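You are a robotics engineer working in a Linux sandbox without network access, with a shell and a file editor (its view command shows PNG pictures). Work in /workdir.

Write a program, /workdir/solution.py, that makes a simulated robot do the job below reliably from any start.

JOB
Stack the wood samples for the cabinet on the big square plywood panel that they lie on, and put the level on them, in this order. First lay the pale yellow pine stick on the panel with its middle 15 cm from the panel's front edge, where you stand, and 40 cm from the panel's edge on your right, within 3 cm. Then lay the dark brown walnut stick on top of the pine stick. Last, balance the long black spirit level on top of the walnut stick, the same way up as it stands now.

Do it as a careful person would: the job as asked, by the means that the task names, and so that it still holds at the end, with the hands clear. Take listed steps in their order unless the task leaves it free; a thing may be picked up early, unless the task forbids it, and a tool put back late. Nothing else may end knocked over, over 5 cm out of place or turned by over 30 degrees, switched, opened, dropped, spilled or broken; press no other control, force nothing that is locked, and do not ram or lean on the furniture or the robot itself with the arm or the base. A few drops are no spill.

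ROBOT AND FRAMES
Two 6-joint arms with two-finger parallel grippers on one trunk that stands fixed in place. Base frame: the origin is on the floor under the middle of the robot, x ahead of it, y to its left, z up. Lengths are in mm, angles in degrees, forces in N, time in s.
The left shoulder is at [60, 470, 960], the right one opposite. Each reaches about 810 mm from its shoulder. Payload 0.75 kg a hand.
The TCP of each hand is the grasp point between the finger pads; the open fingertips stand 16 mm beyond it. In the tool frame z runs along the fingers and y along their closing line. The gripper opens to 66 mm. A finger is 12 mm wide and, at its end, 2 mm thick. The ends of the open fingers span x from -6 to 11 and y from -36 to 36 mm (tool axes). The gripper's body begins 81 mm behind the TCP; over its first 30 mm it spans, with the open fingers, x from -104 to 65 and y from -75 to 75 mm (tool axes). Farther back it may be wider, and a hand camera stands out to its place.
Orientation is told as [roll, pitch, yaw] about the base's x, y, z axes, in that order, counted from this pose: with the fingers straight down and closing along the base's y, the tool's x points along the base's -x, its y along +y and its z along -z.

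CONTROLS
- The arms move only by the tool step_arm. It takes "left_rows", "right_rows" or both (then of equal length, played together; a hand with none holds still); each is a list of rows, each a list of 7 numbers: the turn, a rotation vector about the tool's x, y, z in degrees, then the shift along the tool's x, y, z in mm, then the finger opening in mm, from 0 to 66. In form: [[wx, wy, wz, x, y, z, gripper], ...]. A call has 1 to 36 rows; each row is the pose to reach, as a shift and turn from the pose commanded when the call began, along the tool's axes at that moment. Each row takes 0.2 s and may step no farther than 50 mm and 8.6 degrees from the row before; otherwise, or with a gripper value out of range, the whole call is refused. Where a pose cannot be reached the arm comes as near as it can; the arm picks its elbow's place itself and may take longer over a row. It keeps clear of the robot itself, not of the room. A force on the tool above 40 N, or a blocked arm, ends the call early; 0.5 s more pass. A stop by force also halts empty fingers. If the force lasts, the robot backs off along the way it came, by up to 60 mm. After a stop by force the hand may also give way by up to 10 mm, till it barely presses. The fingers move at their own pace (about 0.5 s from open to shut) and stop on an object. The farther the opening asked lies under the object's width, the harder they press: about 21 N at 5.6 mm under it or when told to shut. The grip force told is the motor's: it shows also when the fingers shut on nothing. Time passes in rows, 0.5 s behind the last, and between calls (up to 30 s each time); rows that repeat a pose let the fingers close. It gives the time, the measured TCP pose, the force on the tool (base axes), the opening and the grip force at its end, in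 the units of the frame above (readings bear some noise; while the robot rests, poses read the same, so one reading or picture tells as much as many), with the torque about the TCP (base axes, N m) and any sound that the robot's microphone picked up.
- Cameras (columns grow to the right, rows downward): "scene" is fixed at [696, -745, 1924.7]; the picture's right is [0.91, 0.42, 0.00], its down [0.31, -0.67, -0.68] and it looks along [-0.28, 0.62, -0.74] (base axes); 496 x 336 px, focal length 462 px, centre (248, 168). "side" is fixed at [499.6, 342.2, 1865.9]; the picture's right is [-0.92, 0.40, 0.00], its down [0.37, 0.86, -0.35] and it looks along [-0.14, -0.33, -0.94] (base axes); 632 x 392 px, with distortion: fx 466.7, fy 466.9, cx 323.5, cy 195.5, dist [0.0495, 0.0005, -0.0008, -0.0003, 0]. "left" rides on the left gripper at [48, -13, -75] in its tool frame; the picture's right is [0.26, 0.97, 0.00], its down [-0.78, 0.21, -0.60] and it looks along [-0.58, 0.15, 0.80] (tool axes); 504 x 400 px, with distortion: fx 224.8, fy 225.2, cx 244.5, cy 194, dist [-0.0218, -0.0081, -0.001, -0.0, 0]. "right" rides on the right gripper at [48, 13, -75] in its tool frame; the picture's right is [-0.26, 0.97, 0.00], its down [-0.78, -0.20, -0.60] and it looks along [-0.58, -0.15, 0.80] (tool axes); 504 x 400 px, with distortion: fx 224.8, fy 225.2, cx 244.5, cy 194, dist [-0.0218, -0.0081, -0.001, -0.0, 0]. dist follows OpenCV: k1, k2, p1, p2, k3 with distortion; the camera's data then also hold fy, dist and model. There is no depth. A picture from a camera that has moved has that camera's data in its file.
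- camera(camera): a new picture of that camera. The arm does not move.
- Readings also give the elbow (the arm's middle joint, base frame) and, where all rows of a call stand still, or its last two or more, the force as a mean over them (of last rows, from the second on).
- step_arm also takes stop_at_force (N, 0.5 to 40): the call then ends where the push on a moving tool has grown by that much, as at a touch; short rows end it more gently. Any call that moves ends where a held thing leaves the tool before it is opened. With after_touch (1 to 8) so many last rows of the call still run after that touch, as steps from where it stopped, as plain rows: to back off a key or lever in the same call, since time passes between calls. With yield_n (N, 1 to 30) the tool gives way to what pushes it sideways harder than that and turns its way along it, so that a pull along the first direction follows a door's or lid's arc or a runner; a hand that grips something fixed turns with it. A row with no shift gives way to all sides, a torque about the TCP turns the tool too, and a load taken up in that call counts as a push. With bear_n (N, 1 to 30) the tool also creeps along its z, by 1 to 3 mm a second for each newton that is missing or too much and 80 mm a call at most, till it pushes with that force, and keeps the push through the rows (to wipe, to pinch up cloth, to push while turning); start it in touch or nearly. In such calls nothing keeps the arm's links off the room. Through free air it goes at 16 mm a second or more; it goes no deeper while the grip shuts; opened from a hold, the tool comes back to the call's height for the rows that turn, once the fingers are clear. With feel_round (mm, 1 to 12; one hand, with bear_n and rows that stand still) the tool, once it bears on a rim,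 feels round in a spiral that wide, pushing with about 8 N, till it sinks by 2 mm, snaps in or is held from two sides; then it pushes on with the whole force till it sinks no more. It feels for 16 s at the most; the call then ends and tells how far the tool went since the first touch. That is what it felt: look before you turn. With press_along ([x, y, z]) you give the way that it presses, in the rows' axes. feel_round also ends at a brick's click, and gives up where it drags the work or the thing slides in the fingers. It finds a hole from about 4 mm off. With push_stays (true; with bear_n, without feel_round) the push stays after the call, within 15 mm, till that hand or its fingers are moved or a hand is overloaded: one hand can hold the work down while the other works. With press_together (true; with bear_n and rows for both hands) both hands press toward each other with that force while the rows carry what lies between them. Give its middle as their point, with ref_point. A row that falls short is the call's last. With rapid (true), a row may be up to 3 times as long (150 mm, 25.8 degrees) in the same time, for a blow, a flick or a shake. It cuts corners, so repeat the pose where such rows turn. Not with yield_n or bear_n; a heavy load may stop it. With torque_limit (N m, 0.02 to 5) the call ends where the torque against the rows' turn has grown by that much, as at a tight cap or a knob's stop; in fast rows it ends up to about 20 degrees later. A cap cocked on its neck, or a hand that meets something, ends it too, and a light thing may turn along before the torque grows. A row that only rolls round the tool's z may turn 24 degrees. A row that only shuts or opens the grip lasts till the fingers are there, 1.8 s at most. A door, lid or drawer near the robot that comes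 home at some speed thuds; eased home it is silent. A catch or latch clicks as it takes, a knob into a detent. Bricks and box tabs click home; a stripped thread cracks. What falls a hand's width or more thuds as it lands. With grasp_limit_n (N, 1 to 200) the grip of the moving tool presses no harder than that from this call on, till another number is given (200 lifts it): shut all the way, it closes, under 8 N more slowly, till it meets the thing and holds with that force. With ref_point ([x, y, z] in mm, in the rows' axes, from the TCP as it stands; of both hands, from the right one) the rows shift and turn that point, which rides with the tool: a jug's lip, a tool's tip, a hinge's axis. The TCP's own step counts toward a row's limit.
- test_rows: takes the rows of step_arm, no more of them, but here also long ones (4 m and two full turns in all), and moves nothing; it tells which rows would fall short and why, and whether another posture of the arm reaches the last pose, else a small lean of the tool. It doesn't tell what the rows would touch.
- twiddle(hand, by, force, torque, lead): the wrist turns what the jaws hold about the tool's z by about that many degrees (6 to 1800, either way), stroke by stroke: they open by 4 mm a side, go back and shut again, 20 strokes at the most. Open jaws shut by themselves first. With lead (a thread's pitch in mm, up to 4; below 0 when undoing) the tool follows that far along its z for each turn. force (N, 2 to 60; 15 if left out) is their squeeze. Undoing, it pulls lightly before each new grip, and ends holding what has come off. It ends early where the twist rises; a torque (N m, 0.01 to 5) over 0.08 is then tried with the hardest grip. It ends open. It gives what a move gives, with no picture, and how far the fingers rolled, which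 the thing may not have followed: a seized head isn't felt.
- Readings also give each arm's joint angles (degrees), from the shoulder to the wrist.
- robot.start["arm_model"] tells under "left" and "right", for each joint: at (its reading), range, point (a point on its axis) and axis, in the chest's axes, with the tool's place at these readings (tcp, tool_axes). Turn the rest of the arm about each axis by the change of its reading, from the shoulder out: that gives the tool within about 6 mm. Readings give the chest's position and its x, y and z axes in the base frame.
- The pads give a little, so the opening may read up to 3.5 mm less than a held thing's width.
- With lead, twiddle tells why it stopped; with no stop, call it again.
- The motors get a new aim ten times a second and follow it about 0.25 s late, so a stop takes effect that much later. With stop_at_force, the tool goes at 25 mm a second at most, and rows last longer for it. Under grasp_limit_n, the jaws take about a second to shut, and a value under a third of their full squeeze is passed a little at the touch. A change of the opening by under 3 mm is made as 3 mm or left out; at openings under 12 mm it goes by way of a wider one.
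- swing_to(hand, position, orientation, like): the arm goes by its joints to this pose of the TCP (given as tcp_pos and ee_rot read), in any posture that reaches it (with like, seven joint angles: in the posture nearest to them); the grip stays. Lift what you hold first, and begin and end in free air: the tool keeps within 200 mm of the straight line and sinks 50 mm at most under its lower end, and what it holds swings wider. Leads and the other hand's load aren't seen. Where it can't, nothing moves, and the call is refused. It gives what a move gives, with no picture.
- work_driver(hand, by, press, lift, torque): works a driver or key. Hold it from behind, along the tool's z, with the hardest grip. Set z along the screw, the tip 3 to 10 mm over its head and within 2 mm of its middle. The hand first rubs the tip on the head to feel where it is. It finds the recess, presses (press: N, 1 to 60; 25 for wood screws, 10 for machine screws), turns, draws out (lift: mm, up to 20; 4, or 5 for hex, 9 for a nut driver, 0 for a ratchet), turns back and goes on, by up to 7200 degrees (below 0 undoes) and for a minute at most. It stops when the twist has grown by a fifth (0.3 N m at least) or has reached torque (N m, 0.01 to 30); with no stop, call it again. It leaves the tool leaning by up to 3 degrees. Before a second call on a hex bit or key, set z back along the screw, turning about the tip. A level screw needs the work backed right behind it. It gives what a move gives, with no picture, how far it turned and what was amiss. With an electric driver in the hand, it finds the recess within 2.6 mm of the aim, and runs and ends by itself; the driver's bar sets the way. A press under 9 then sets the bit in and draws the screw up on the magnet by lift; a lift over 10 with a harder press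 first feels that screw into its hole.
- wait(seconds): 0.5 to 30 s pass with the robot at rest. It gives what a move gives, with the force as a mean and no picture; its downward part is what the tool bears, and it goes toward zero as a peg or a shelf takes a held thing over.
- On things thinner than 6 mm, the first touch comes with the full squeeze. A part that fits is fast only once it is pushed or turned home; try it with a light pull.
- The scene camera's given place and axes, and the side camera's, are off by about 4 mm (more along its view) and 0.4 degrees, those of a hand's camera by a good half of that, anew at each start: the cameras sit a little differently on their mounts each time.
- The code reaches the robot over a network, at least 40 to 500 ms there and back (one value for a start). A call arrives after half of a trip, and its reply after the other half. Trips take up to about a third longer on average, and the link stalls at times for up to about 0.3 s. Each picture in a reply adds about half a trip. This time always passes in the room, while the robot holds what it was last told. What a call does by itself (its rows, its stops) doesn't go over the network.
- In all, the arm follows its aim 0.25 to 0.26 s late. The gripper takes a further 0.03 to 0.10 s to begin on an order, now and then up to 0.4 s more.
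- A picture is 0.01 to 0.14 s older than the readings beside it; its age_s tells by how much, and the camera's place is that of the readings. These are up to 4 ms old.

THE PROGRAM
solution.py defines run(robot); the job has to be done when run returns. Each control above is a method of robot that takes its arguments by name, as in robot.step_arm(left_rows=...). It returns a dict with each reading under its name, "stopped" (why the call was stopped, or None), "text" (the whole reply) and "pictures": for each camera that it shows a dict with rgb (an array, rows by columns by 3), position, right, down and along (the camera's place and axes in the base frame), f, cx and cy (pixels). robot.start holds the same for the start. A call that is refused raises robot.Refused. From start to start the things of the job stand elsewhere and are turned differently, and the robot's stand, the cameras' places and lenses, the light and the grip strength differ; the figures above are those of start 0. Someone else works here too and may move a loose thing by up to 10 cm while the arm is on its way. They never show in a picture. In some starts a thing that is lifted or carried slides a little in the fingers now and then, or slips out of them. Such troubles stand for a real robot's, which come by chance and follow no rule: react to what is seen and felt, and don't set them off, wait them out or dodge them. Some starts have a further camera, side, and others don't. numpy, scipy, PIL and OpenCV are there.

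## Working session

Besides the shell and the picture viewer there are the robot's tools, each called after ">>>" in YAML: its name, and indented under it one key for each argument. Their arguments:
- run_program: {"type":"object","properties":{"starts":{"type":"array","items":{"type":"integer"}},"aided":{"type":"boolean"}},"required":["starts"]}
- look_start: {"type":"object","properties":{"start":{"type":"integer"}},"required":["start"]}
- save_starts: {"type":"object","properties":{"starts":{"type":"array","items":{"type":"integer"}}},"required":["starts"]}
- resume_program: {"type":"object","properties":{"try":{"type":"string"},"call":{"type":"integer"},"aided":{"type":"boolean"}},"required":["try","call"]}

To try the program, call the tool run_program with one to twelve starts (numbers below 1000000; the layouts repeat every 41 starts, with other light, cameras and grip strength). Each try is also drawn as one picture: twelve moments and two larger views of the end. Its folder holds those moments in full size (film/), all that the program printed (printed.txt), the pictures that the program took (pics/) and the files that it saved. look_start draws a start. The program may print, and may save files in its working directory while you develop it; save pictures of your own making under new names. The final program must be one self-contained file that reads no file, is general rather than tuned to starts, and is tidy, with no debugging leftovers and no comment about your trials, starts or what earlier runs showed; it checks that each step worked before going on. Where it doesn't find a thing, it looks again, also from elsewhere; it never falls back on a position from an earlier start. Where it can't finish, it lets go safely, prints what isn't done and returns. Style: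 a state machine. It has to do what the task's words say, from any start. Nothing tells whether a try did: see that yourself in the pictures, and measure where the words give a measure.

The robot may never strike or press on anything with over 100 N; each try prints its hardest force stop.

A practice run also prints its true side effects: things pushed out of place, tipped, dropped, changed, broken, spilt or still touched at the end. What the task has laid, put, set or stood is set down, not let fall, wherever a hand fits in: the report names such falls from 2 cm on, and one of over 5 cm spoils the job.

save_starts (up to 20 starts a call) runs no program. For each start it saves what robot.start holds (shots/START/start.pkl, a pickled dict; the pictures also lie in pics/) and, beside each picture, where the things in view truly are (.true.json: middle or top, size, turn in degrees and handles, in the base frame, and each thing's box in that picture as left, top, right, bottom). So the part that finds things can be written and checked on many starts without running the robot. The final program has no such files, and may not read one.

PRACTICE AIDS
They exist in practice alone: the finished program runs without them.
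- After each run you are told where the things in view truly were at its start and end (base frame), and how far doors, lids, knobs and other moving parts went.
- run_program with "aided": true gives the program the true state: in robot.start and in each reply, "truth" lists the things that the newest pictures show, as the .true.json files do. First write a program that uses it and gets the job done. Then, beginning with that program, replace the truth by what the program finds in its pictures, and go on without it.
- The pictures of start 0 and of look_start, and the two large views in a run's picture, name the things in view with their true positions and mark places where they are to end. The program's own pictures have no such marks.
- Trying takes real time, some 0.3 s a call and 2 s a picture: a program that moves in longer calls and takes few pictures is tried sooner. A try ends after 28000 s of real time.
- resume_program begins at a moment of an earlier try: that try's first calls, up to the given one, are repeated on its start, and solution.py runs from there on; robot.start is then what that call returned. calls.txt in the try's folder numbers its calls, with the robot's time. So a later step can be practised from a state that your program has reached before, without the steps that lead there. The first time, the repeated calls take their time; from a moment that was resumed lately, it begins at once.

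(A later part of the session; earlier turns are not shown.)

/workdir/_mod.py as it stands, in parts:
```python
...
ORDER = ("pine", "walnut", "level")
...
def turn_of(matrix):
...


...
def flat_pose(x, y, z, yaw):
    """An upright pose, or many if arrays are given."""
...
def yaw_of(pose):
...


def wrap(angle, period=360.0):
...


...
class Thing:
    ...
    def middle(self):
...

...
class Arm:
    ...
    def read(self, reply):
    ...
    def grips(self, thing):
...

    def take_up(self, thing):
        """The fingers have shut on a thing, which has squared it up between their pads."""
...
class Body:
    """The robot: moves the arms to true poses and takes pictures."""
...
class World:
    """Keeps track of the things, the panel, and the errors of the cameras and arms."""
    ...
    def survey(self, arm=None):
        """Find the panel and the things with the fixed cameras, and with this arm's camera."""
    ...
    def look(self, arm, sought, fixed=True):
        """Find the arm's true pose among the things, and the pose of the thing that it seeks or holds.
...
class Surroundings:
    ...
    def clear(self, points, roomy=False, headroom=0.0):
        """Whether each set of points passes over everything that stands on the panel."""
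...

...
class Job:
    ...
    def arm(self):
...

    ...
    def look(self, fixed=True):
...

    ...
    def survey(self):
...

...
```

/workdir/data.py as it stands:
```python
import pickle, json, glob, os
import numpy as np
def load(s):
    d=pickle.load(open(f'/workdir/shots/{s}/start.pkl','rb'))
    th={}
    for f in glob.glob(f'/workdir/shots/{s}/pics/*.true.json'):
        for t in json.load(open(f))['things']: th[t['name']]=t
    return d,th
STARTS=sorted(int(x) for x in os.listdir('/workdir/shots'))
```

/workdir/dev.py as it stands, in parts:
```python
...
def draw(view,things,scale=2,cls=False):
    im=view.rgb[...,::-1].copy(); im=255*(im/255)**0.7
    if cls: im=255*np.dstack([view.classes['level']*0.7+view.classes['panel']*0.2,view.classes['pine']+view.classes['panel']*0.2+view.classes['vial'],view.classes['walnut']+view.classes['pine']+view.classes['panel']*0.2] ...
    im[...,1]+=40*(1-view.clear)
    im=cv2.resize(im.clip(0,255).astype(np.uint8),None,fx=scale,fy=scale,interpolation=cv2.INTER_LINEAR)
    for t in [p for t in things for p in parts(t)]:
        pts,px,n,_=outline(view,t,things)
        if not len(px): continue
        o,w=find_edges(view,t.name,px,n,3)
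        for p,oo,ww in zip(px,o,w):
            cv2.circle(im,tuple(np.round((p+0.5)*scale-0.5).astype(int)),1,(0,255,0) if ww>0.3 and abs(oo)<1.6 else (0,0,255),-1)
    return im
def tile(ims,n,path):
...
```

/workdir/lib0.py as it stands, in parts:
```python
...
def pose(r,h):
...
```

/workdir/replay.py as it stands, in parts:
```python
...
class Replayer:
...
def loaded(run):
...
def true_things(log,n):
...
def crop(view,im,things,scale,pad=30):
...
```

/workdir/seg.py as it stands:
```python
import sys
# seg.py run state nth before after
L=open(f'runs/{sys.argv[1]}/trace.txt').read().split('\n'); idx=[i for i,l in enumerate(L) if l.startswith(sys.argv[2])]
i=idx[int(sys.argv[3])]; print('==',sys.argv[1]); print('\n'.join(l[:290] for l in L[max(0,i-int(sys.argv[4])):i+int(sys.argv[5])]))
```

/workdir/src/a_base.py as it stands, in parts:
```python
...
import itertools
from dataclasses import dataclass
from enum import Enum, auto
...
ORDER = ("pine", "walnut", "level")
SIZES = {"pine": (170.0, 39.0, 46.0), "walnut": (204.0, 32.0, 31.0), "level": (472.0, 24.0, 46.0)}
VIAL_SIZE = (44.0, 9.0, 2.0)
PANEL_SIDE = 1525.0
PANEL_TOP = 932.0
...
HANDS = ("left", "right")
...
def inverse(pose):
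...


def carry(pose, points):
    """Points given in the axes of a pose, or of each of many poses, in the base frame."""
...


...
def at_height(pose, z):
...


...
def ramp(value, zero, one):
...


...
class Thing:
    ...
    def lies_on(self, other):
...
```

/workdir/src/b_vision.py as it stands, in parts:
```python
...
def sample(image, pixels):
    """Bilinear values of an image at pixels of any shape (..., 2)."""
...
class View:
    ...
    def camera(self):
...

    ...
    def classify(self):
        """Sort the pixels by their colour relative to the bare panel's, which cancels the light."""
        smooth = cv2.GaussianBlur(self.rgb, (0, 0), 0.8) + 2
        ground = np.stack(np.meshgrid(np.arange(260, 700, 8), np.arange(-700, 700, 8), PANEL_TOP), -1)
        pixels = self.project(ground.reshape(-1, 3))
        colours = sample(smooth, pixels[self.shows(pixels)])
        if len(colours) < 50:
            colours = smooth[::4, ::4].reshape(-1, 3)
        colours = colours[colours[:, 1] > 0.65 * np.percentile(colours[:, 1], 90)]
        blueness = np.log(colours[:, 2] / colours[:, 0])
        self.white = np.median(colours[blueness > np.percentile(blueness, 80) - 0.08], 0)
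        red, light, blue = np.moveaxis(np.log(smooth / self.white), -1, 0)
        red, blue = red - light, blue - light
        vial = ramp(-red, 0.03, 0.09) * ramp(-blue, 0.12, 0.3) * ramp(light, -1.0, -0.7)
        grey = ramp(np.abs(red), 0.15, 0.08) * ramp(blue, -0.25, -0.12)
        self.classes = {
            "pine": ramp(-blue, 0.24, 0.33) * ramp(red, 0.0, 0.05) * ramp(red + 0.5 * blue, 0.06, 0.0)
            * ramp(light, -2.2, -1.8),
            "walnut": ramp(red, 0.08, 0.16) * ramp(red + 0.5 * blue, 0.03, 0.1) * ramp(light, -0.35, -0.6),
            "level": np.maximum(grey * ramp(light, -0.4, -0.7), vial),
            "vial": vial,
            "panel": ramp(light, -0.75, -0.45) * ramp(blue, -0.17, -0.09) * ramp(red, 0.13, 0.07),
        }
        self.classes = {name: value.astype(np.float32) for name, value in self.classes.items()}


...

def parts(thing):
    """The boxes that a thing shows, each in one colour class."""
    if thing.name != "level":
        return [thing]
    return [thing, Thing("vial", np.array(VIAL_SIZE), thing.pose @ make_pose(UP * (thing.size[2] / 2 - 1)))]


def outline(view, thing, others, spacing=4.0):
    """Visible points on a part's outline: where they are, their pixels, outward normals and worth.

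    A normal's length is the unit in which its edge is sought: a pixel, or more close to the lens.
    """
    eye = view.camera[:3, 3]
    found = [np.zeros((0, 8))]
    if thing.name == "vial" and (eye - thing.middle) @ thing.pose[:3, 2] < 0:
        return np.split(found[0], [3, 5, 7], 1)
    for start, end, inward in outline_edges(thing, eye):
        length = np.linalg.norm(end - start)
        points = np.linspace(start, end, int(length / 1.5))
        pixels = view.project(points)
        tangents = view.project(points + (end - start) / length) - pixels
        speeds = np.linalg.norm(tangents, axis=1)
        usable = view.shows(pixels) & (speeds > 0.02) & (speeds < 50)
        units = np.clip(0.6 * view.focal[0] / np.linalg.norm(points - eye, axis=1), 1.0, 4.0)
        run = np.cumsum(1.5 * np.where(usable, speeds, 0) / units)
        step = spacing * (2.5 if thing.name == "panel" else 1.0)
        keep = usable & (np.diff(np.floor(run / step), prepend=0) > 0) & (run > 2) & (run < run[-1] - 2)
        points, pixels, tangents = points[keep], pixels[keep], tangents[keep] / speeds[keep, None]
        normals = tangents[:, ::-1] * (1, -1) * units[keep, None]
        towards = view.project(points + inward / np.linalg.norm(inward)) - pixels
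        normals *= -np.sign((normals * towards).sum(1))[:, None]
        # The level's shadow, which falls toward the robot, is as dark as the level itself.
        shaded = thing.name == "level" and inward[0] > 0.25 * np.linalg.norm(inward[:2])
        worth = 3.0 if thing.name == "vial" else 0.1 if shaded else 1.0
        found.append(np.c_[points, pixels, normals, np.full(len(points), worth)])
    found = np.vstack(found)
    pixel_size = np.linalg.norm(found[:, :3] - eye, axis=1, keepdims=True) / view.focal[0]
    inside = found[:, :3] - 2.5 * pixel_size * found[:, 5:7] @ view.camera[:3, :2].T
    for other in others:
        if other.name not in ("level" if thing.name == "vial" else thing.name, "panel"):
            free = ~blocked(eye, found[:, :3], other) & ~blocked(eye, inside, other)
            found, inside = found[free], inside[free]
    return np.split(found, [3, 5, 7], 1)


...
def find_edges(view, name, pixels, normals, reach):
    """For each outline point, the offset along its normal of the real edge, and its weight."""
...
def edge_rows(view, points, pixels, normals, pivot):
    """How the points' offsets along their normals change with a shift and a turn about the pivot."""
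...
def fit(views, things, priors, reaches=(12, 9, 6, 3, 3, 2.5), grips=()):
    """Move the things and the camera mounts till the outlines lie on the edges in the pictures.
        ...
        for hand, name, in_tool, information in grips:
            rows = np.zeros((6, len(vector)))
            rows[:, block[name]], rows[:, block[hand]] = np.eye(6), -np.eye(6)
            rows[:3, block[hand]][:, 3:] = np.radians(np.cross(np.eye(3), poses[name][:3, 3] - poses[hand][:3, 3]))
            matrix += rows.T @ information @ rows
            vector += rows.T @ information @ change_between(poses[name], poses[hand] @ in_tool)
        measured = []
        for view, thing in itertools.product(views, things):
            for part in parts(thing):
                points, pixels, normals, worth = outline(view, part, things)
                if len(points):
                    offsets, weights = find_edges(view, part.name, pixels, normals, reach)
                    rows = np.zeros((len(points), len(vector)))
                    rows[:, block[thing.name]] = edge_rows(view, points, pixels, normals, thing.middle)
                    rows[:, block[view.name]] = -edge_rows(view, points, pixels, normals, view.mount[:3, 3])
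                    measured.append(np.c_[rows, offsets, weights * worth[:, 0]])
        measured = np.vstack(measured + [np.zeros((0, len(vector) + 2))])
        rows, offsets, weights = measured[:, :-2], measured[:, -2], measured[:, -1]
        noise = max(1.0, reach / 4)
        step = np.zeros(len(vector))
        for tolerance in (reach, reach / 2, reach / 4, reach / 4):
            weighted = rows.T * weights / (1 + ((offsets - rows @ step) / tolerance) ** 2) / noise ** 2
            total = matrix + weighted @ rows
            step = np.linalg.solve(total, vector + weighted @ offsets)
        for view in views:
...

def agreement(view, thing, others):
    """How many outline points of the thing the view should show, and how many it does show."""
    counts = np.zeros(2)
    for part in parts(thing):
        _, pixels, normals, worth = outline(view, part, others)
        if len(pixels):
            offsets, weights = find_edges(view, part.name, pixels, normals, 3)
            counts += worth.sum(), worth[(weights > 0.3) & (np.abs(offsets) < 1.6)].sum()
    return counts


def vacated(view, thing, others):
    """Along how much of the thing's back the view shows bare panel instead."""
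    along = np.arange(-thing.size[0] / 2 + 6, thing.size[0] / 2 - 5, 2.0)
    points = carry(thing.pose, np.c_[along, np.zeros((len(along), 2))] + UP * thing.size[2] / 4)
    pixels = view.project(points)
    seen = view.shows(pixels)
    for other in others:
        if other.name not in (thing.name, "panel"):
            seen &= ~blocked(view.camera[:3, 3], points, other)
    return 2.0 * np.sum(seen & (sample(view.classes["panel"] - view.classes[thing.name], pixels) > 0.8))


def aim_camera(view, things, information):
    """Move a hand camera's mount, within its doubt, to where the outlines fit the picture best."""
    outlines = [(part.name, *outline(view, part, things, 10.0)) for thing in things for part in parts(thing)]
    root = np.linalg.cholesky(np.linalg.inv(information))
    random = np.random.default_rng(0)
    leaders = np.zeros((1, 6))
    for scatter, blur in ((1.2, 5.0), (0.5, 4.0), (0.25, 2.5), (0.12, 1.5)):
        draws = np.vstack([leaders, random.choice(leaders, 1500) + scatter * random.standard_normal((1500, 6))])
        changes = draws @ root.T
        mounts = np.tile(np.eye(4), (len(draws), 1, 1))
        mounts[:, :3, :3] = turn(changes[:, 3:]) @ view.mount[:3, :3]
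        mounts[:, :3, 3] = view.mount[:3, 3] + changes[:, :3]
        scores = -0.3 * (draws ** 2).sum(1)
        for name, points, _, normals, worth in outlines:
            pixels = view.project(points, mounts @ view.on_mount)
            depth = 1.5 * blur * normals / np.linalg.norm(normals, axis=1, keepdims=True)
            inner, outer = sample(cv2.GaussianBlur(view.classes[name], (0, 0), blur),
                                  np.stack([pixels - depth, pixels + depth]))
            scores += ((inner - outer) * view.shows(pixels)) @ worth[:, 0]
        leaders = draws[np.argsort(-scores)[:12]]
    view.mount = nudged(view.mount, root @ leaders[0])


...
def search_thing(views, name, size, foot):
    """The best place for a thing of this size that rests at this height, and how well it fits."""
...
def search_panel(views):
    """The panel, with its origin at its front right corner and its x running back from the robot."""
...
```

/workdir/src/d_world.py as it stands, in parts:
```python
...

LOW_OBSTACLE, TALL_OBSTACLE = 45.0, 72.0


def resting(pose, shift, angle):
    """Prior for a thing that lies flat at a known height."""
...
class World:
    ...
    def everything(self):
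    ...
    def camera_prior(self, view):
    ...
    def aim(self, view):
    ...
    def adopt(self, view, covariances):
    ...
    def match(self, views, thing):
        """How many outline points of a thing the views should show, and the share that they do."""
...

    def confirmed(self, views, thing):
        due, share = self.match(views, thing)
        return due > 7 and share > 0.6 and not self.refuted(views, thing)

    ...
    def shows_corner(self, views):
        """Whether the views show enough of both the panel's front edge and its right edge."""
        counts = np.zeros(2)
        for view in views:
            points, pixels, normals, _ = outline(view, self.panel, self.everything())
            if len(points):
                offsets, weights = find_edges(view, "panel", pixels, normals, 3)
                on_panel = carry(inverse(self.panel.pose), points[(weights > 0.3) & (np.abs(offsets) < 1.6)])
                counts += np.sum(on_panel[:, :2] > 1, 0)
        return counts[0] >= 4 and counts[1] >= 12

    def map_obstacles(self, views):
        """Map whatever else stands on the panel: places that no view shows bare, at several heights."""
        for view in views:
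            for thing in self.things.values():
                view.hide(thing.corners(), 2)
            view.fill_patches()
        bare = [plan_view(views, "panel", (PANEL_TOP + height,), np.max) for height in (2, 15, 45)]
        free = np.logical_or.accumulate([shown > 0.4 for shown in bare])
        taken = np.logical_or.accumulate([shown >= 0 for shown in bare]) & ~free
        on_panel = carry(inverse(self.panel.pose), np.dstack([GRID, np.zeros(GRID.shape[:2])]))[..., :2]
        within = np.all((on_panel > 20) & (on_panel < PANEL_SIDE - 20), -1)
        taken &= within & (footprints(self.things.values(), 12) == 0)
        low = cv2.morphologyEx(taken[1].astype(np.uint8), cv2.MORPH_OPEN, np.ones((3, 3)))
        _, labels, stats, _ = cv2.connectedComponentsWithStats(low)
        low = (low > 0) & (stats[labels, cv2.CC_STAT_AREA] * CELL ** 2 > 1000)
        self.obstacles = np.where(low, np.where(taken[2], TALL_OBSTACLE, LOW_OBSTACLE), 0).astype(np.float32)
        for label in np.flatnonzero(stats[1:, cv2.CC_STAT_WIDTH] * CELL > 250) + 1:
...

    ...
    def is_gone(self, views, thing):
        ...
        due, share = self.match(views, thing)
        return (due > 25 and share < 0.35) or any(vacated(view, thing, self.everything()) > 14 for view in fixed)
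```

View /workdir/v/a.png

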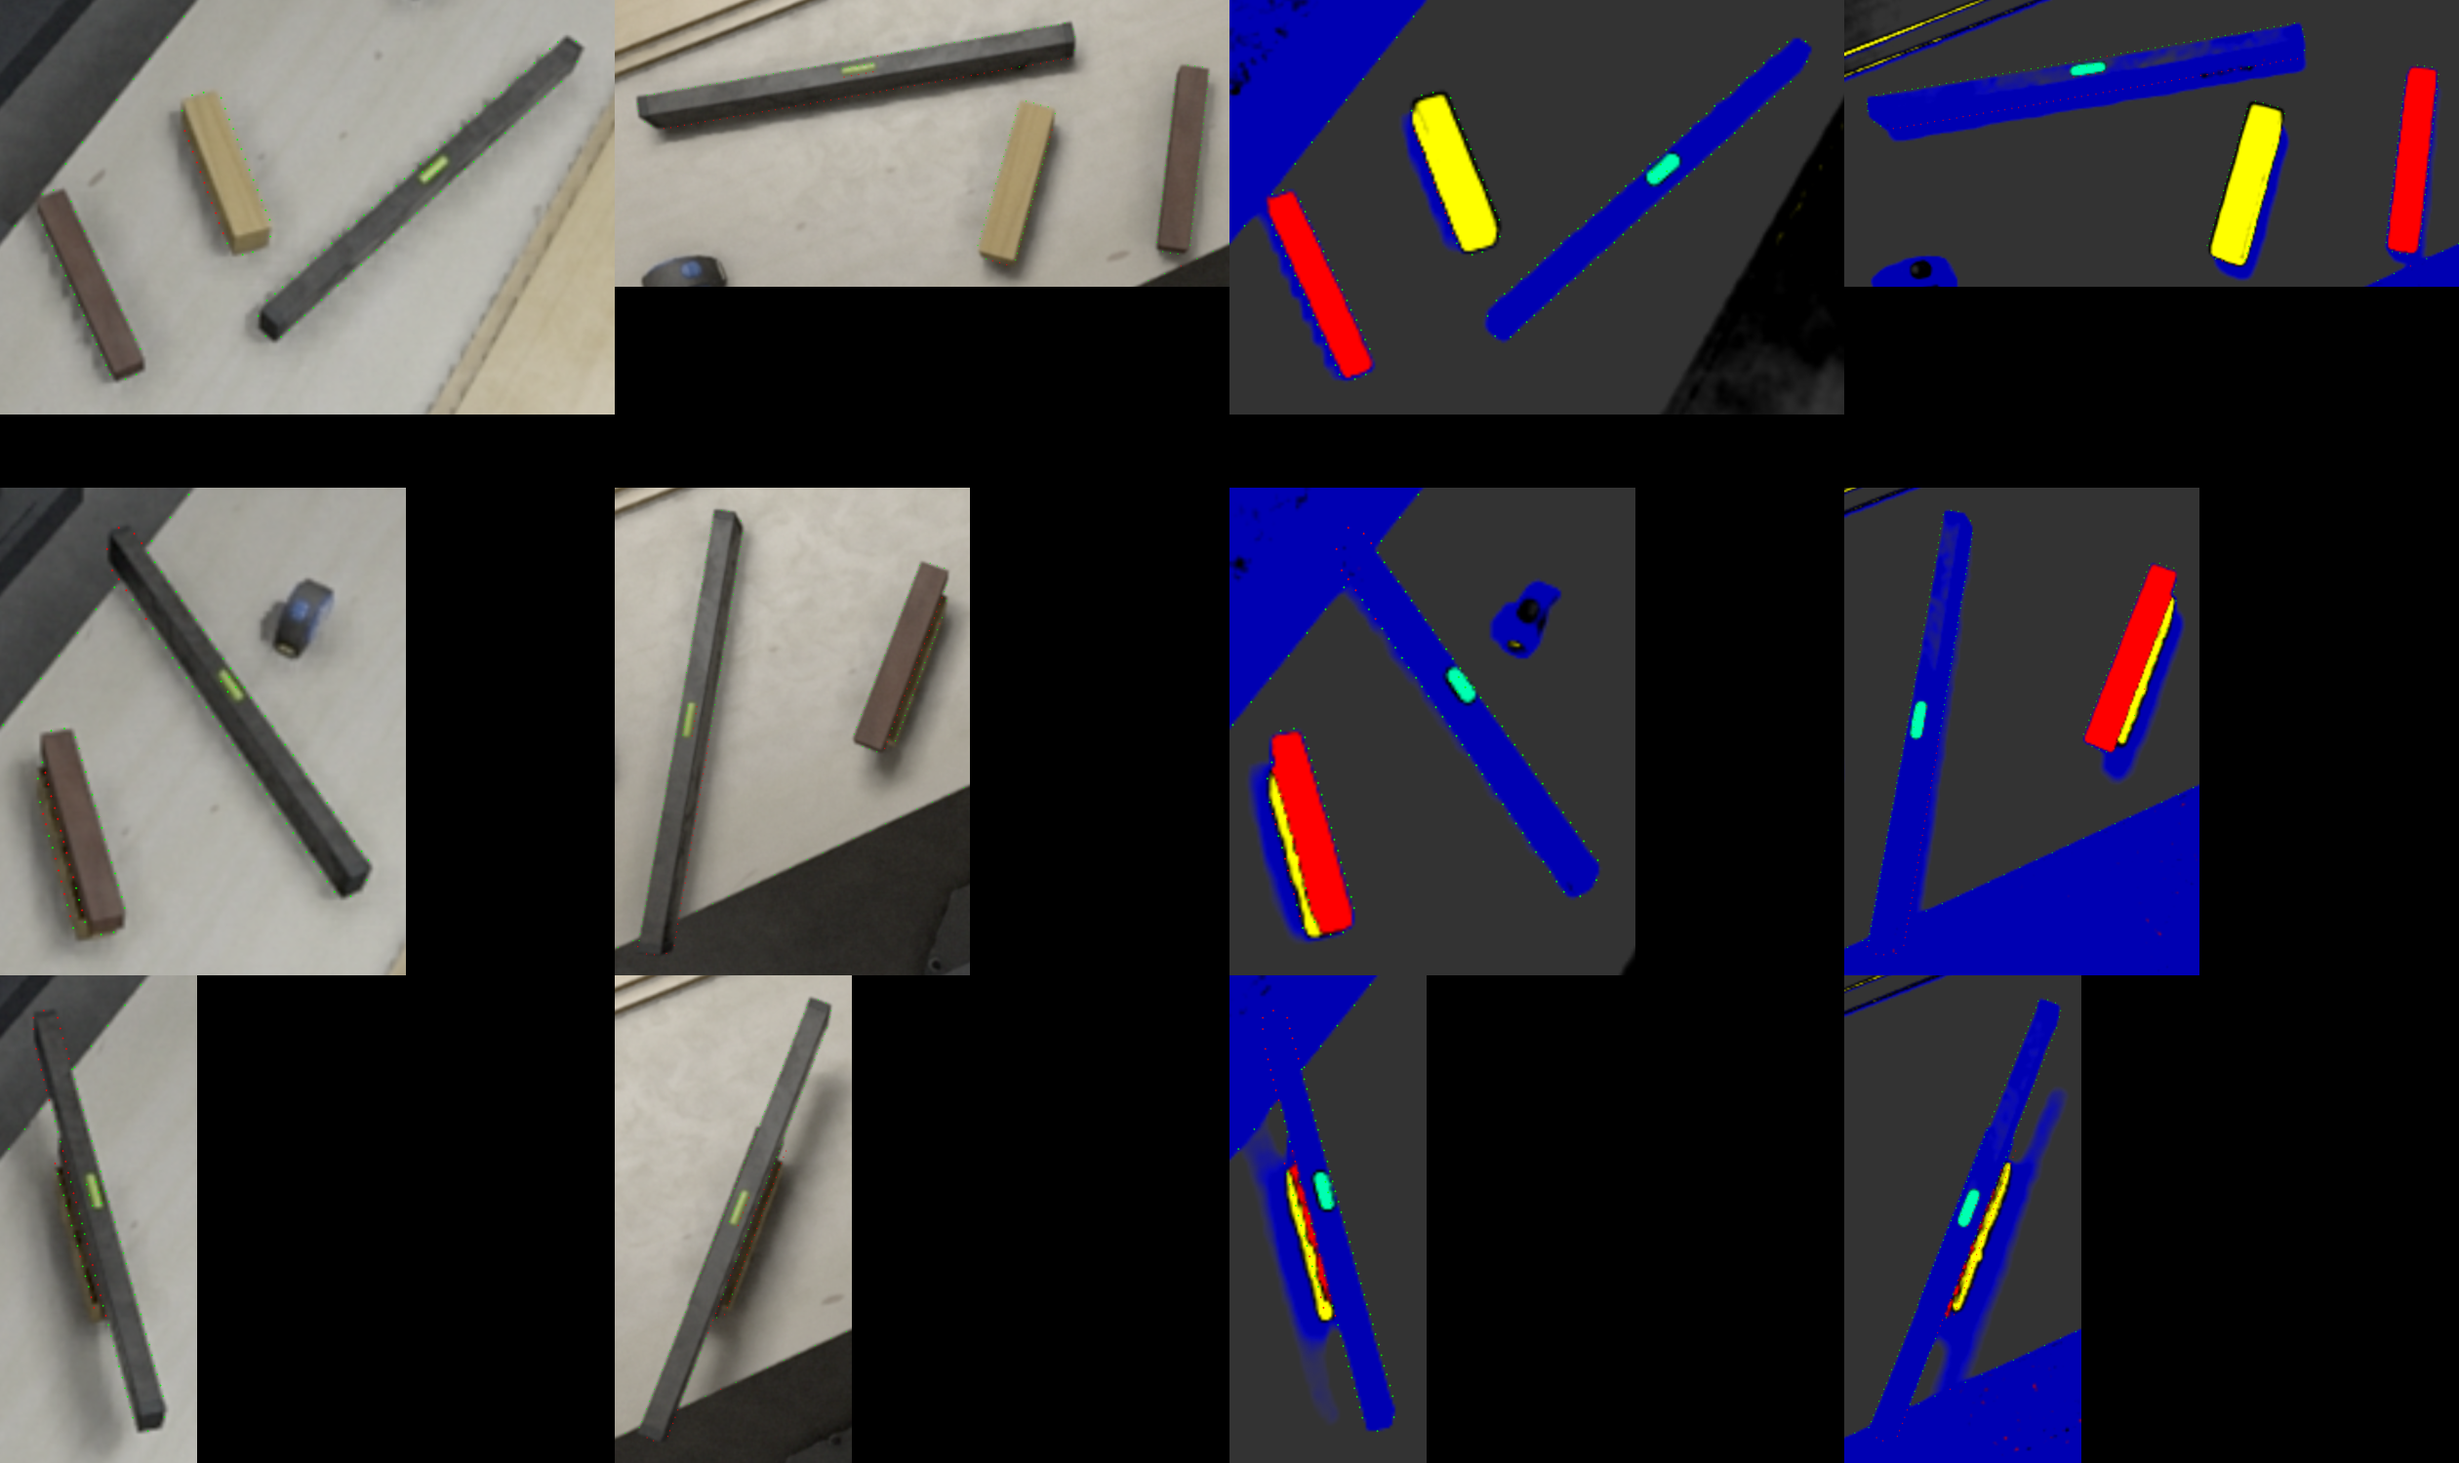

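```bash
cd /workdir && cat > bench.py <<'EOF'
"""Chained replay of logged runs with the current vision code."""
import sys,glob,os,pickle,time,cv2
from replay import *
from multiprocessing import Pool
def chain(run,cams=None,upto=None,hook=None,limit=45):
    log,snaps=loaded(run)
    cams=cams or eval(open(f'runs/{run}/trace.txt').readline()[8:])
    rob=Replayer(log,0,cams); b=Body(rob); w=World(b); out=[]; at=1; sought=None; offset=None
    take=w.take
    def take2(names):
        v=take(names); w.views=v; w.clears=[x.clear.copy() for x in v]; w.cls=[{k:c.copy() for k,c in x.classes.items()} for x in v]; return v
    w.take=take2
    for i,(name,n,a,k,S) in enumerate(snaps[:limit]):
        for nm,kk,r in log[at:n]:
            if nm!='step_arm': continue
            h='left' if 'left_rows' in kk else 'right'; arm=b.arms[h]; g=kk[h+'_rows'][-1][6]
            if g>0 and arm.held:
                t=arm.held; arm.held=None; z=S['things'][t.name][1][2,3] if t.name in S['things'] else t.middle[2]
                t.pose=flat_pose(*t.middle[:2],z,yaw_of(t.pose))
            for x in b.arms.values(): x.read(r)
            if g==0 and arm.opening>0 and sought in w.things and arm.grips(w.things[sought]): arm.take_up(w.things[sought])
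            arm.opening=g
        at=n; rob.n=n; T=true_things(log,n); t0=time.time()
        if hook: hook(i,w,T)
        if name=='survey':
            w.survey(*[b.arms[x] for x in a]); flags=[x for x in ORDER if x not in w.things]; kind='S'
            if offset is None and len(w.things)==3 and T and len(T)==4: offset=np.mean([w.things[x].middle-T[x].middle for x in ORDER],0)*[1,1,0]
            names=list(w.things)
        else:
            sought=a[1]
            if sought not in w.things: out.append((run,i,'X',sought,[],None,0)); continue
            fixed=any(x[0]=='camera' and x[1]['camera']=='scene' for x in log[n:n+2])
            flags=w.look(b.arms[a[0]],w.things[sought],fixed); kind='H' if b.arms[a[0]].held else 'A' if fixed else 'B'; names=[sought]
        for x in names or [None]:
            e=None
            if x and T and x in T and offset is not None:
                e=np.r_[T[x].pose[:3,:3].T@(w.things[x].middle-T[x].middle-offset),wrap(yaw_of(w.things[x].pose)-yaw_of(T[x].pose),180)]
            out.append((run,i,kind,x,flags,e,time.time()-t0))
        if i==upto:
            for v,c,cl in zip(w.views,w.clears,w.cls): v.clear=c; v.classes=cl
            return w,T,out
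    return out
def job(a):
    cv2.setNumThreads(1); return chain(*a)
if __name__=='__main__':
    runs=[os.path.basename(d) for p in sys.argv[1].split(',') for d in sorted(glob.glob(f'runs/{p}*'))]
    cams=['scene'] if 'scene' in sys.argv else None
    with Pool(2) as p: res=sum(p.map(job,[(r,cams) for r in runs],1),[])
    pickle.dump(res,open('v/bench.pkl','wb'))
    seen=set()
    for run,i,kind,x,flags,e,dt in res:
        if flags and (run,i) not in seen: seen.add((run,i)); print('FLAG',run,i,kind,flags)
        if e is not None and (abs(e[0])>10 or abs(e[1])>5 or abs(e[2])>5.5 or abs(e[3])>3): print('BIG',run,i,kind,x,e)
    for kind in 'SABH':
        for x in ORDER:
            E=np.array([e for r,i,k,n,f,e,dt in res if k==kind and n==x and e is not None])
            if len(E): print(kind,x,len(E),'rms',np.sqrt((E**2).mean(0)),'max',np.abs(E).max(0),'mean z %.1f'%E[:,2].mean())
    print('mean time',{k:round(np.mean([r[-1] for r in res if r[2]==k]),2) for k in 'SABH'})
EOF
export OMP_NUM_THREADS=1 OPENBLAS_NUM_THREADS=1; time python bench.py 010,011
```

```text
BIG 010_start1 18 H level [15.7 -1.4  1.5  0.7]
BIG 010_start4 16 S pine [-2.2  5.5  0.  -2.6]
BIG 010_start4 19 S pine [-2.1  5.7  0.  -3.3]
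BIG 010_start4 22 H level [-12.3   0.4   3.5   0.4]
BIG 010_start4 23 H level [-9.2 -0.2  6.4 -0.3]
BIG 010_start4 24 H level [-10.   -0.6   5.6  -0.7]
BIG 010_start5 18 H level [-0.7 -0.8  6.   0. ]
BIG 011_start10 23 H level [-16.2   0.2   3.2   0.1]
BIG 011_start10 24 H level [-20.1   0.9   1.3  -0.3]
FLAG 011_start10 25 H ['level']
BIG 011_start10 25 H level [-24.2   0.    0.8   0.2]
BIG 011_start11 21 H level [13.8 -1.2  3.5  0.4]
BIG 011_start12 17 H level [-18.2   0.5   1.1   0.1]
BIG 011_start12 18 H level [-27.3  -0.5  -1.6  -0.6]
BIG 011_start13 11 B pine [-1.2 -5.6 -0.   0.2]
BIG 011_start7 23 H level [-11.6  -0.6   3.1   0.2]
FLAG 011_start8 6 S ['level']
BIG 011_start8 38 H level [-12.4   0.6   2.6  -0. ]
BIG 011_start8 39 H level [-10.3   1.7   3.1   0.1]
BIG 011_start8 40 H level [-14.6   1.4   2.9  -0.6]
BIG 011_start8 41 S pine [ 1.4 -0.4 31.  -0.7]
BIG 011_start8 42 S pine [ 1.1  0.1 31.  -0.6]
BIG 011_start8 43 S pine [ 1.1  0.1 31.  -0.6]
FLAG 011_start8 44 S ['walnut']
S pine 117 rms [0.8 1.1 5.  0.6] max [ 2.4  5.7 31.   3.3] mean z 0.8
S walnut 116 rms [0.6 0.9 0.5 0.5] max [1.6 3.6 0.7 2.9] mean z 0.5
S level 116 rms [0.6 0.5 0.4 0.3] max [1.4 1.7 1.1 0.7] mean z 0.2
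A pine 23 rms [0.7 0.9 0.  0.3] max [2.4 2.9 0.  0.7] mean z -0.0
A walnut 29 rms [1.2 1.  0.5 0.4] max [2.7 2.1 0.7 1. ] mean z 0.5
A level 43 rms [2.3 0.6 0.1 0.3] max [6.9 2.2 0.2 0.9] mean z 0.0
B pine 23 rms [1.1 1.3 0.  0.4] max [4.1 5.6 0.  0.9] mean z -0.0
B walnut 29 rms [1.6 1.1 0.5 0.6] max [3.4 3.1 0.7 1. ] mean z 0.5
B level 42 rms [3.9 1.1 0.1 0.4] max [8.2 2.3 0.2 1.1] mean z 0.0
H pine 48 rms [1.8 1.4 1.7 0.9] max [6.  4.9 4.8 2. ] mean z 0.3
H walnut 64 rms [1.4 1.3 1.8 0.5] max [7.6 4.5 4.8 1.4] mean z 0.2
H level 57 rms [8.8 0.9 2.5 0.4] max [27.3  2.9  6.4  1.2] mean z 1.3
mean time {'S': np.float64(1.17), 'A': np.float64(0.42), 'B': np.float64(0.19), 'H': np.float64(0.36)}
real	2m29.653s
user	4m15.121s
sys	0m2.736s
```

```bash
cd /workdir && python - <<'EOF'
import re
p='src/a_base.py'; s=open(p).read()
s=s.replace("VIAL_SIZE = (44.0, 9.0, 2.0)\n","").replace("(204.0, 32.0, 31.0)","(204.0, 32.0, 30.5)")
s=s.replace("from dataclasses import dataclass","from dataclasses import dataclass, replace")
open(p,'w').write(s)

p='src/b_vision.py'; s=open(p).read()
a=s.index("def parts(thing)"); b=s.index("def outline(view")
s=s[:a]+s[b:]
s=s.replace("Visible points on a part's outline","Visible points on a thing's outline")
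s=s.replace("""    if thing.name == "vial" and (eye - thing.middle) @ thing.pose[:3, 2] < 0:
        return np.split(found[0], [3, 5, 7], 1)
""","")
s=s.replace("""        worth = 3.0 if thing.name == "vial" else 0.1 if shaded else 1.0
        found.append(np.c_[points, pixels, normals, np.full(len(points), worth)])
""","""        found.append(np.c_[points, pixels, normals, np.full(len(points), 0.1 if shaded else 1.0)])
""")
s=s.replace("""("level" if thing.name == "vial" else thing.name, "panel")""","""(thing.name, "panel")""")
s=s.replace("""            for part in parts(thing):
                points, pixels, normals, worth = outline(view, part, things)
                if len(points):
                    offsets, weights = find_edges(view, part.name, pixels, normals, reach)
                    rows = np.zeros((len(points), len(vector)))
                    rows[:, block[thing.name]] = edge_rows(view, points, pixels, normals, thing.middle)
                    rows[:, block[view.name]] = -edge_rows(view, points, pixels, normals, view.mount[:3, 3])
                    measured.append(np.c_[rows, offsets, weights * worth[:, 0]])
""","""            points, pixels, normals, worth = outline(view, thing, things)
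            if len(points):
                offsets, weights = find_edges(view, thing.name, pixels, normals, reach)
                rows = np.zeros((len(points), len(vector)))
                rows[:, block[thing.name]] = edge_rows(view, points, pixels, normals, thing.middle)
                rows[:, block[view.name]] = -edge_rows(view, points, pixels, normals, view.mount[:3, 3])
                measured.append(np.c_[rows, offsets, weights * worth[:, 0]])
""")
s=s.replace("""    counts = np.zeros(2)
    for part in parts(thing):
        _, pixels, normals, worth = outline(view, part, others)
        if len(pixels):
            offsets, weights = find_edges(view, part.name, pixels, normals, 3)
            counts += worth.sum(), worth[(weights > 0.3) & (np.abs(offsets) < 1.6)].sum()
    return counts
""","""    _, pixels, normals, worth = outline(view, thing, others)
    return np.array([worth.sum(), worth[on_edge(view, thing.name, pixels, normals)].sum()])
""")
s=s.replace("""def agreement(view""","""def on_edge(view, name, pixels, normals):
    \"\"\"Which outline points lie on an edge of the thing's colour.\"\"\"
    offsets, weights = find_edges(view, name, pixels, normals, 3)
    return (weights > 0.3) & (np.abs(offsets) < 1.6)


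def agreement(view""")
s=s.replace("""[(part.name, *outline(view, part, things, 10.0)) for thing in things for part in parts(thing)]""","""[(thing.name, *outline(view, thing, things, 10.0)) for thing in things]""")
s=s.replace("""    return 2.0 * np.sum(seen & (sample(view.classes["panel"] - view.classes[thing.name], pixels) > 0.8))""","""    return 2.0 * np.sum(seen & (sample(view.classes["bare"], pixels) > 0.5))""")
s=s.replace("""        self.classes = {name: value.astype""","""        self.classes["bare"] = self.classes["panel"] * ramp(light, -0.4, -0.25)
        self.classes = {name: value.astype""")
open(p,'w').write(s)

p='src/d_world.py'; s=open(p).read()
a=s.index("    def confirmed(self"); b=s.index("    def map_obstacles")
s=s[:a]+'''    def covered(self, thing):
        return any(other.lies_on(thing) for other in self.things.values())

    def credit(self, views, thing):
        """How well the views bear a thing out (0 to 1).  What lies under another shows little."""
        if any(vacated(view, thing, self.everything()) > 10 for view in views):
            return 0.0
        due, share = self.match(views, thing)
        return max(share, WELL_SEEN) if self.covered(thing) or due < 12 else share

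    def refine(self, views):
        priors = {view.name: self.camera_prior(view) for view in views}
        priors |= {name: resting(thing.pose, *((1, 0.4) if self.covered(thing) else (10, 4)))
                   for name, thing in self.things.items()}
        priors["panel"] = resting(self.panel.pose, *((0.3, 0.05) if self.mounts else (20, 3)))
        return fit(views, self.everything(), priors, (6, 6, 3, 3, 2.5))

    def places_for(self, views, name):
        """Where a thing may be: on the panel, on others or under one; the pine on either face."""
        length, width, height = SIZES[name]
        sizes, feet = [SIZES[name]], {PANEL_TOP}
        others = [thing for thing in self.things.values() if thing.name != name]
        stacked = PANEL_TOP + sum(SIZES[lower][2] for lower in ORDER[:ORDER.index(name)])
        if self.mounts:
            sizes += [(length, height, width)] * (name == "pine")
            feet |= {round(foot) for foot in [stacked] + [other.top for other in others]}
        for size in sizes:
            for foot in feet:
                score, thing = search_thing(views, name, size, foot)
                if score > 0.4 and self.match(views, thing)[0] > 12:
                    yield thing
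            for other, foot in itertools.product(others, {PANEL_TOP, stacked}):
                if abs(other.bottom - foot - size[2]) < 3:
                    yield Thing(name, np.array(size), at_height(other.pose, foot + size[2] / 2))

    def find(self, views, name):
        """Put the thing at the place that the views bear out best; forget it if they bear out none."""
        known = self.things
        found = [(self.credit(views, known[name]) + 0.1, known[name])] if name in known else []
        for thing in list(self.places_for(views, name)):
            self.things = {key: other.at(other.pose) for key, other in known.items()} | {name: thing}
            self.refine(views)
            found.append((self.credit(views, thing), thing))
        credit, thing = max(found, key=lambda entry: entry[0], default=(0.0, None))
        self.things = {key: other for key, other in (known | {name: thing}).items() if key != name or credit > 0.6}

    def survey(self, arm=None):
        """Find the panel and the things with the fixed cameras, and with this arm's camera."""
        views = self.take(self.body.fixed_cameras + ([arm.hand] if arm else []))
        if arm and self.panel:
            self.aim(views[-1])
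        if not self.corner_seen:
            self.panel = search_panel(views)
        self.refine(views)
        for name in 2 * ORDER[::-1]:
            if name not in self.things or self.credit(views, self.things[name]) < WELL_SEEN:
                self.find(views, name)
        covariances = self.refine(views)
        self.corner_seen = self.corner_seen or self.shows_corner(views)
        if len(self.things) == len(ORDER):
            self.map_obstacles(views)
            if self.corner_seen and len(views) > 1:
                self.mounts |= {view.name: view.mount for view in views if view.name not in HANDS}
        if arm:
            self.adopt(views[-1], covariances)

    def shows_corner(self, views):
        """Whether the views show enough of both the panel's front edge and its right edge."""
        counts = np.zeros(2)
        for view in views:
            points, pixels, normals, _ = outline(view, self.panel, self.everything())
            on_panel = carry(inverse(self.panel.pose), points[on_edge(view, "panel", pixels, normals)])
            counts += np.sum(on_panel[:, :2] > 1, 0)
        return counts[0] >= 4 and counts[1] >= 12

'''+s[b:]
s=s.replace("LOW_OBSTACLE, TALL_OBSTACLE = 45.0, 72.0\n","LOW_OBSTACLE, TALL_OBSTACLE = 45.0, 72.0\nWELL_SEEN = 0.65  # share of an outline that a picture shows if the thing is there\n")
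s=s.replace("""        return (due > 25 and share < 0.35) or any(vacated(view, thing, self.everything()) > 14 for view in fixed)""","""        return ((due > 25 and share < 0.35 and not self.covered(thing))
                or any(vacated(view, thing, self.everything()) > 14 for view in fixed))""")
open(p,'w').write(s)

p='dev.py'; s=open(p).read()
s=s.replace("[p for t in things for p in parts(t)]","things")
open(p,'w').write(s)
EOF
export OMP_NUM_THREADS=1 OPENBLAS_NUM_THREADS=1; time python bench.py 010,011
```

```text
BIG 011_start13 24 H level [ 0.5 -0.3 13.1  0.2]
BIG 011_start8 19 S pine [0.3 8.6 0.  3.8]
S pine 117 rms [0.6 1.3 0.1 0.5] max [1.8 8.6 0.4 3.8] mean z 0.0
S walnut 117 rms [0.6 1.1 0.4 0.4] max [1.8 4.6 0.7 0.9] mean z 0.4
S level 117 rms [0.6 0.5 0.4 0.3] max [1.3 1.4 1.1 0.7] mean z 0.2
A pine 23 rms [0.5 0.6 0.  0.3] max [1.  1.2 0.  0.6] mean z -0.0
A walnut 29 rms [1.  1.  0.4 0.4] max [2.7 2.  0.7 1. ] mean z 0.3
A level 43 rms [0.8 0.5 0.1 0.3] max [2.3 1.3 0.3 0.6] mean z 0.0
B pine 23 rms [0.7 0.5 0.  0.4] max [1.4 1.  0.  0.9] mean z -0.0
B walnut 29 rms [1.4 1.1 0.4 0.6] max [4.6 3.  0.7 0.9] mean z 0.3
B level 42 rms [1.  0.6 0.1 0.4] max [2.5 1.7 0.3 0.8] mean z 0.0
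H pine 48 rms [1.5 1.4 1.7 0.8] max [3.8 4.8 4.6 1.9] mean z 0.8
H walnut 64 rms [0.9 1.2 1.4 0.4] max [3.4 4.3 4.7 1.1] mean z 0.4
H level 57 rms [0.9 0.7 2.4 0.4] max [ 2.4  1.6 13.1  0.9] mean z 1.0
mean time {'S': np.float64(0.79), 'A': np.float64(0.36), 'B': np.float64(0.16), 'H': np.float64(0.3)}
real	1m42.231s
user	3m11.023s
sys	0m2.120s
```

```bash
cd /workdir && cat > t10.py <<'EOF'
from bench import *
run=sys.argv[1]; ims=[]
for i in map(int,sys.argv[2].split(',')):
    w,T,out=chain(run,['scene'] if 'scene' in sys.argv else None,upto=i,limit=999)
    for o in out[-4:]: print(o[1:6])
    for h,a in w.body.arms.items(): print(h,a.error,np.sqrt(a.doubt.diagonal()))
    for nme,t in w.things.items(): print('   ',nme,t.middle,turn_of(t.pose[:3,:3]),[(v.name,agreement(v,t,w.everything()).round().tolist(),float(vacated(v,t,w.everything()))) for v in w.views])
    th=w.everything(); ref=list(w.things.values()) or list(T.values())
    for c in ((False,True) if 'cls' in sys.argv else (False,)):
        row=[crop(v,draw(v,th,3,c),ref,3) for v in w.views]; ims+=row+[np.zeros((5,5,3),np.uint8)]*(3-len(row))
tile(ims,3,'v/a.png')
EOF
sed -i 's/cv2.circle(im,tuple(np.round((p+0.5)\*scale-0.5).astype(int)),1,/cv2.circle(im,tuple(np.round((p+0.5)*scale-0.5).astype(int)),3 if view.name in HANDS else 1,/' dev.py
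python t10.py 011_start13 24 cls; python seg.py 011_start13 RELEASE 4 22 1 | cut -c1-250
```

```text
(21, 'S', 'pine', [], array([-0.3, -1.2, -0.3, -0.4]))
(22, 'A', 'level', [], array([ 0.4,  0.1, -0.3,  0.2]))
(23, 'B', 'level', [], array([ 0.7,  0.9, -0.3,  0.3]))
(24, 'H', 'level', [], array([ 0.5, -0.4, 13.2,  0.2]))
left [-12.9  -8.7  -9.    3.3   0.2  -1.2] [2.7 0.8 1.5 0.6 0.4 0.4]
right [-3.8 -5.7  3.6 -0.8 -0.2 -1. ] [1.3 1.4 0.5 0.3 0.2 0.4]
    level [ 502.   200.3 1052.2] [-1.3  2.3  1.2] [('left', [46.0, 23.0], 0.0), ('scene', [55.0, 46.0], 0.0), ('side', [77.0, 61.0], 0.0)]
    walnut [451.7   7.4 993.3] [  0.   0. 129.] [('left', [0.0, 0.0], 0.0), ('scene', [36.0, 36.0], 0.0), ('side', [58.0, 57.0], 0.0)]
    pine [449.    8.6 954.7] [ -0.    0.  -50.5] [('left', [0.0, 0.0], 0.0), ('scene', [19.0, 19.0], 0.0), ('side', [0.0, 0.0], 0.0)]
== 011_start13
   #184 t231 l n5 g54 [503.0, 206.7, 988.0] [-6.8, -34.4, 6.1] F [1.6, -1.4, 5.6] w 54.3 0.2   
   #185 t232 l n6 g54 [499.8, 206.3, 963.5] [-6.4, -33.7, 5.2] F [-0.3, -0.9, 6.6] w 54.3 0.0   
   #186 t234 l n4 g0 [500.5, 207.0, 962.6] [-6.1, -33.9, 5.2] F [2.9, -2.8, 7.8] w 23.8 30.2   
CARRY [-114.4  161.1  -77.0   -0.1    0.1   51.0]
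   #187 t236 l n9 g0 [501.5, 204.9, 1037.6] [-3.5, -30.6, 3.8] F [2.0, -0.8, -12.5] w 23.7 29.6   
   #188 t238 l n4 g0 [500.4, 208.3, 1069.3] [-5.7, -33.8, 5.2] F [6.0, -4.3, -8.2] w 23.7 30.9   
 LOOK[24] 0.6s [] err [-15.8  -9.0  -6.4   4.6   0.4  -1.5] sd [2.1 0.5 1.4 0.5 0.4 0.3] l(502,201,1043|1.1) w(452,7,993|-51.0) p(449,8,955|-50.5)  TRUTH p(455,16,955|-50.0 t0.0) w(455,14,993|129.0 t0.0) l(506,208,1039|1.0 t3.0)
      off [-118.6  160.9   11.3    0.5   -0.7   52.0] in hand [ 1.2 -0.7  9.7 -0.2  1.2 -0.6]
   #192 t241 l n6 g0 [486.2, 161.3, 1084.8] [-6.1, -36.2, -8.8] F [-6.9, 6.6, -9.5] w 23.7 30.0   
   #193 t243 l n6 g0 [473.9, 110.1, 1080.8] [-5.0, -36.5, -24.1] F [-13.0, 13.1, -9.8] w 23.7 30.6   
   #194 t244 l n5 g0 [465.9, 68.5, 1073.7] [-4.1, -36.1, -36.4] F [-11.6, 11.9, -9.3] w 23.7 29.5   
   #195 t246 l n5 g0 [457.1, 28.6, 1075.5] [-3.2, -36.9, -48.2] F [-15.7, 17.5, -12.2] w 23.7 30.1   
LINE_UP [ 0.6  0.5 17.7  0.2 -0.3  0.0]
 LOOK[25] 0.7s [] err [-11.4   4.7  -3.5   2.7  -1.2  -3.0] sd [1.4 1.2 1.8 0.2 0.6 0.4] l(458,20,1032|-53.0) w(448,4,993|-48.4) p(450,8,955|-50.5)  TRUTH p(455,16,955|-50.0 t0.0) w(451,9,993|133.0 t0.0) l(460,26,1032|-52.0 t1.0)
      off [-5.6 18.2  0.0 -0.0 -0.9 -4.6] in hand [ 1.4 -0.5 29.8  0.1 -0.6 -0.1]
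   #199 t248 l n4 g0 [447.5, 10.2, 1084.5] [-3.4, -35.9, -44.0] F [-15.3, 20.1, -14.6] w 23.7 30.4   
 LOOK[26] 0.6s [] err [-15.1   5.6   1.7   3.2  -1.1  -2.6] sd [1.1 0.9 1.4 0.2 0.4 0.3] l(448,2,1043|-48.5) w(447,2,993|-47.6) p(450,8,955|-50.4)  TRUTH p(455,16,955|-50.0 t0.0) w(451,9,993|133.0 t0.0) l(450,9,1042|-48.0 t0.0)
      off [ 0.7  1.0 11.2 -0.9  0.5 -0.9] in hand [-1.9 -2.4 32.6  1.2 -0.9 -0.2]
SET_DOWN [ 0.7  1.0 11.2 -0.9  0.5 -0.9]
   #203 t251 l n3 g0 [445.8, 7.9, 1079.8] [-3.4, -35.9, -44.1] F [6.0, -5.8, 3.6] w 23.7 30.4   
   #204 t252 l n3 g0 [446.1, 7.3, 1074.7] [-3.4, -35.8, -44.1] F [4.2, -3.9, 2.8] w 23.7 30.0   
   #205 t253 l n3 g0 [446.9, 6.4, 1073.8] [-3.4, -36.4, -44.0] F [12.3, -13.5, 11.4] w 23.7 29.7   
RELEASE [ 2.6 -3.0  1.1 -1.0 -0.0 -0.9]
```

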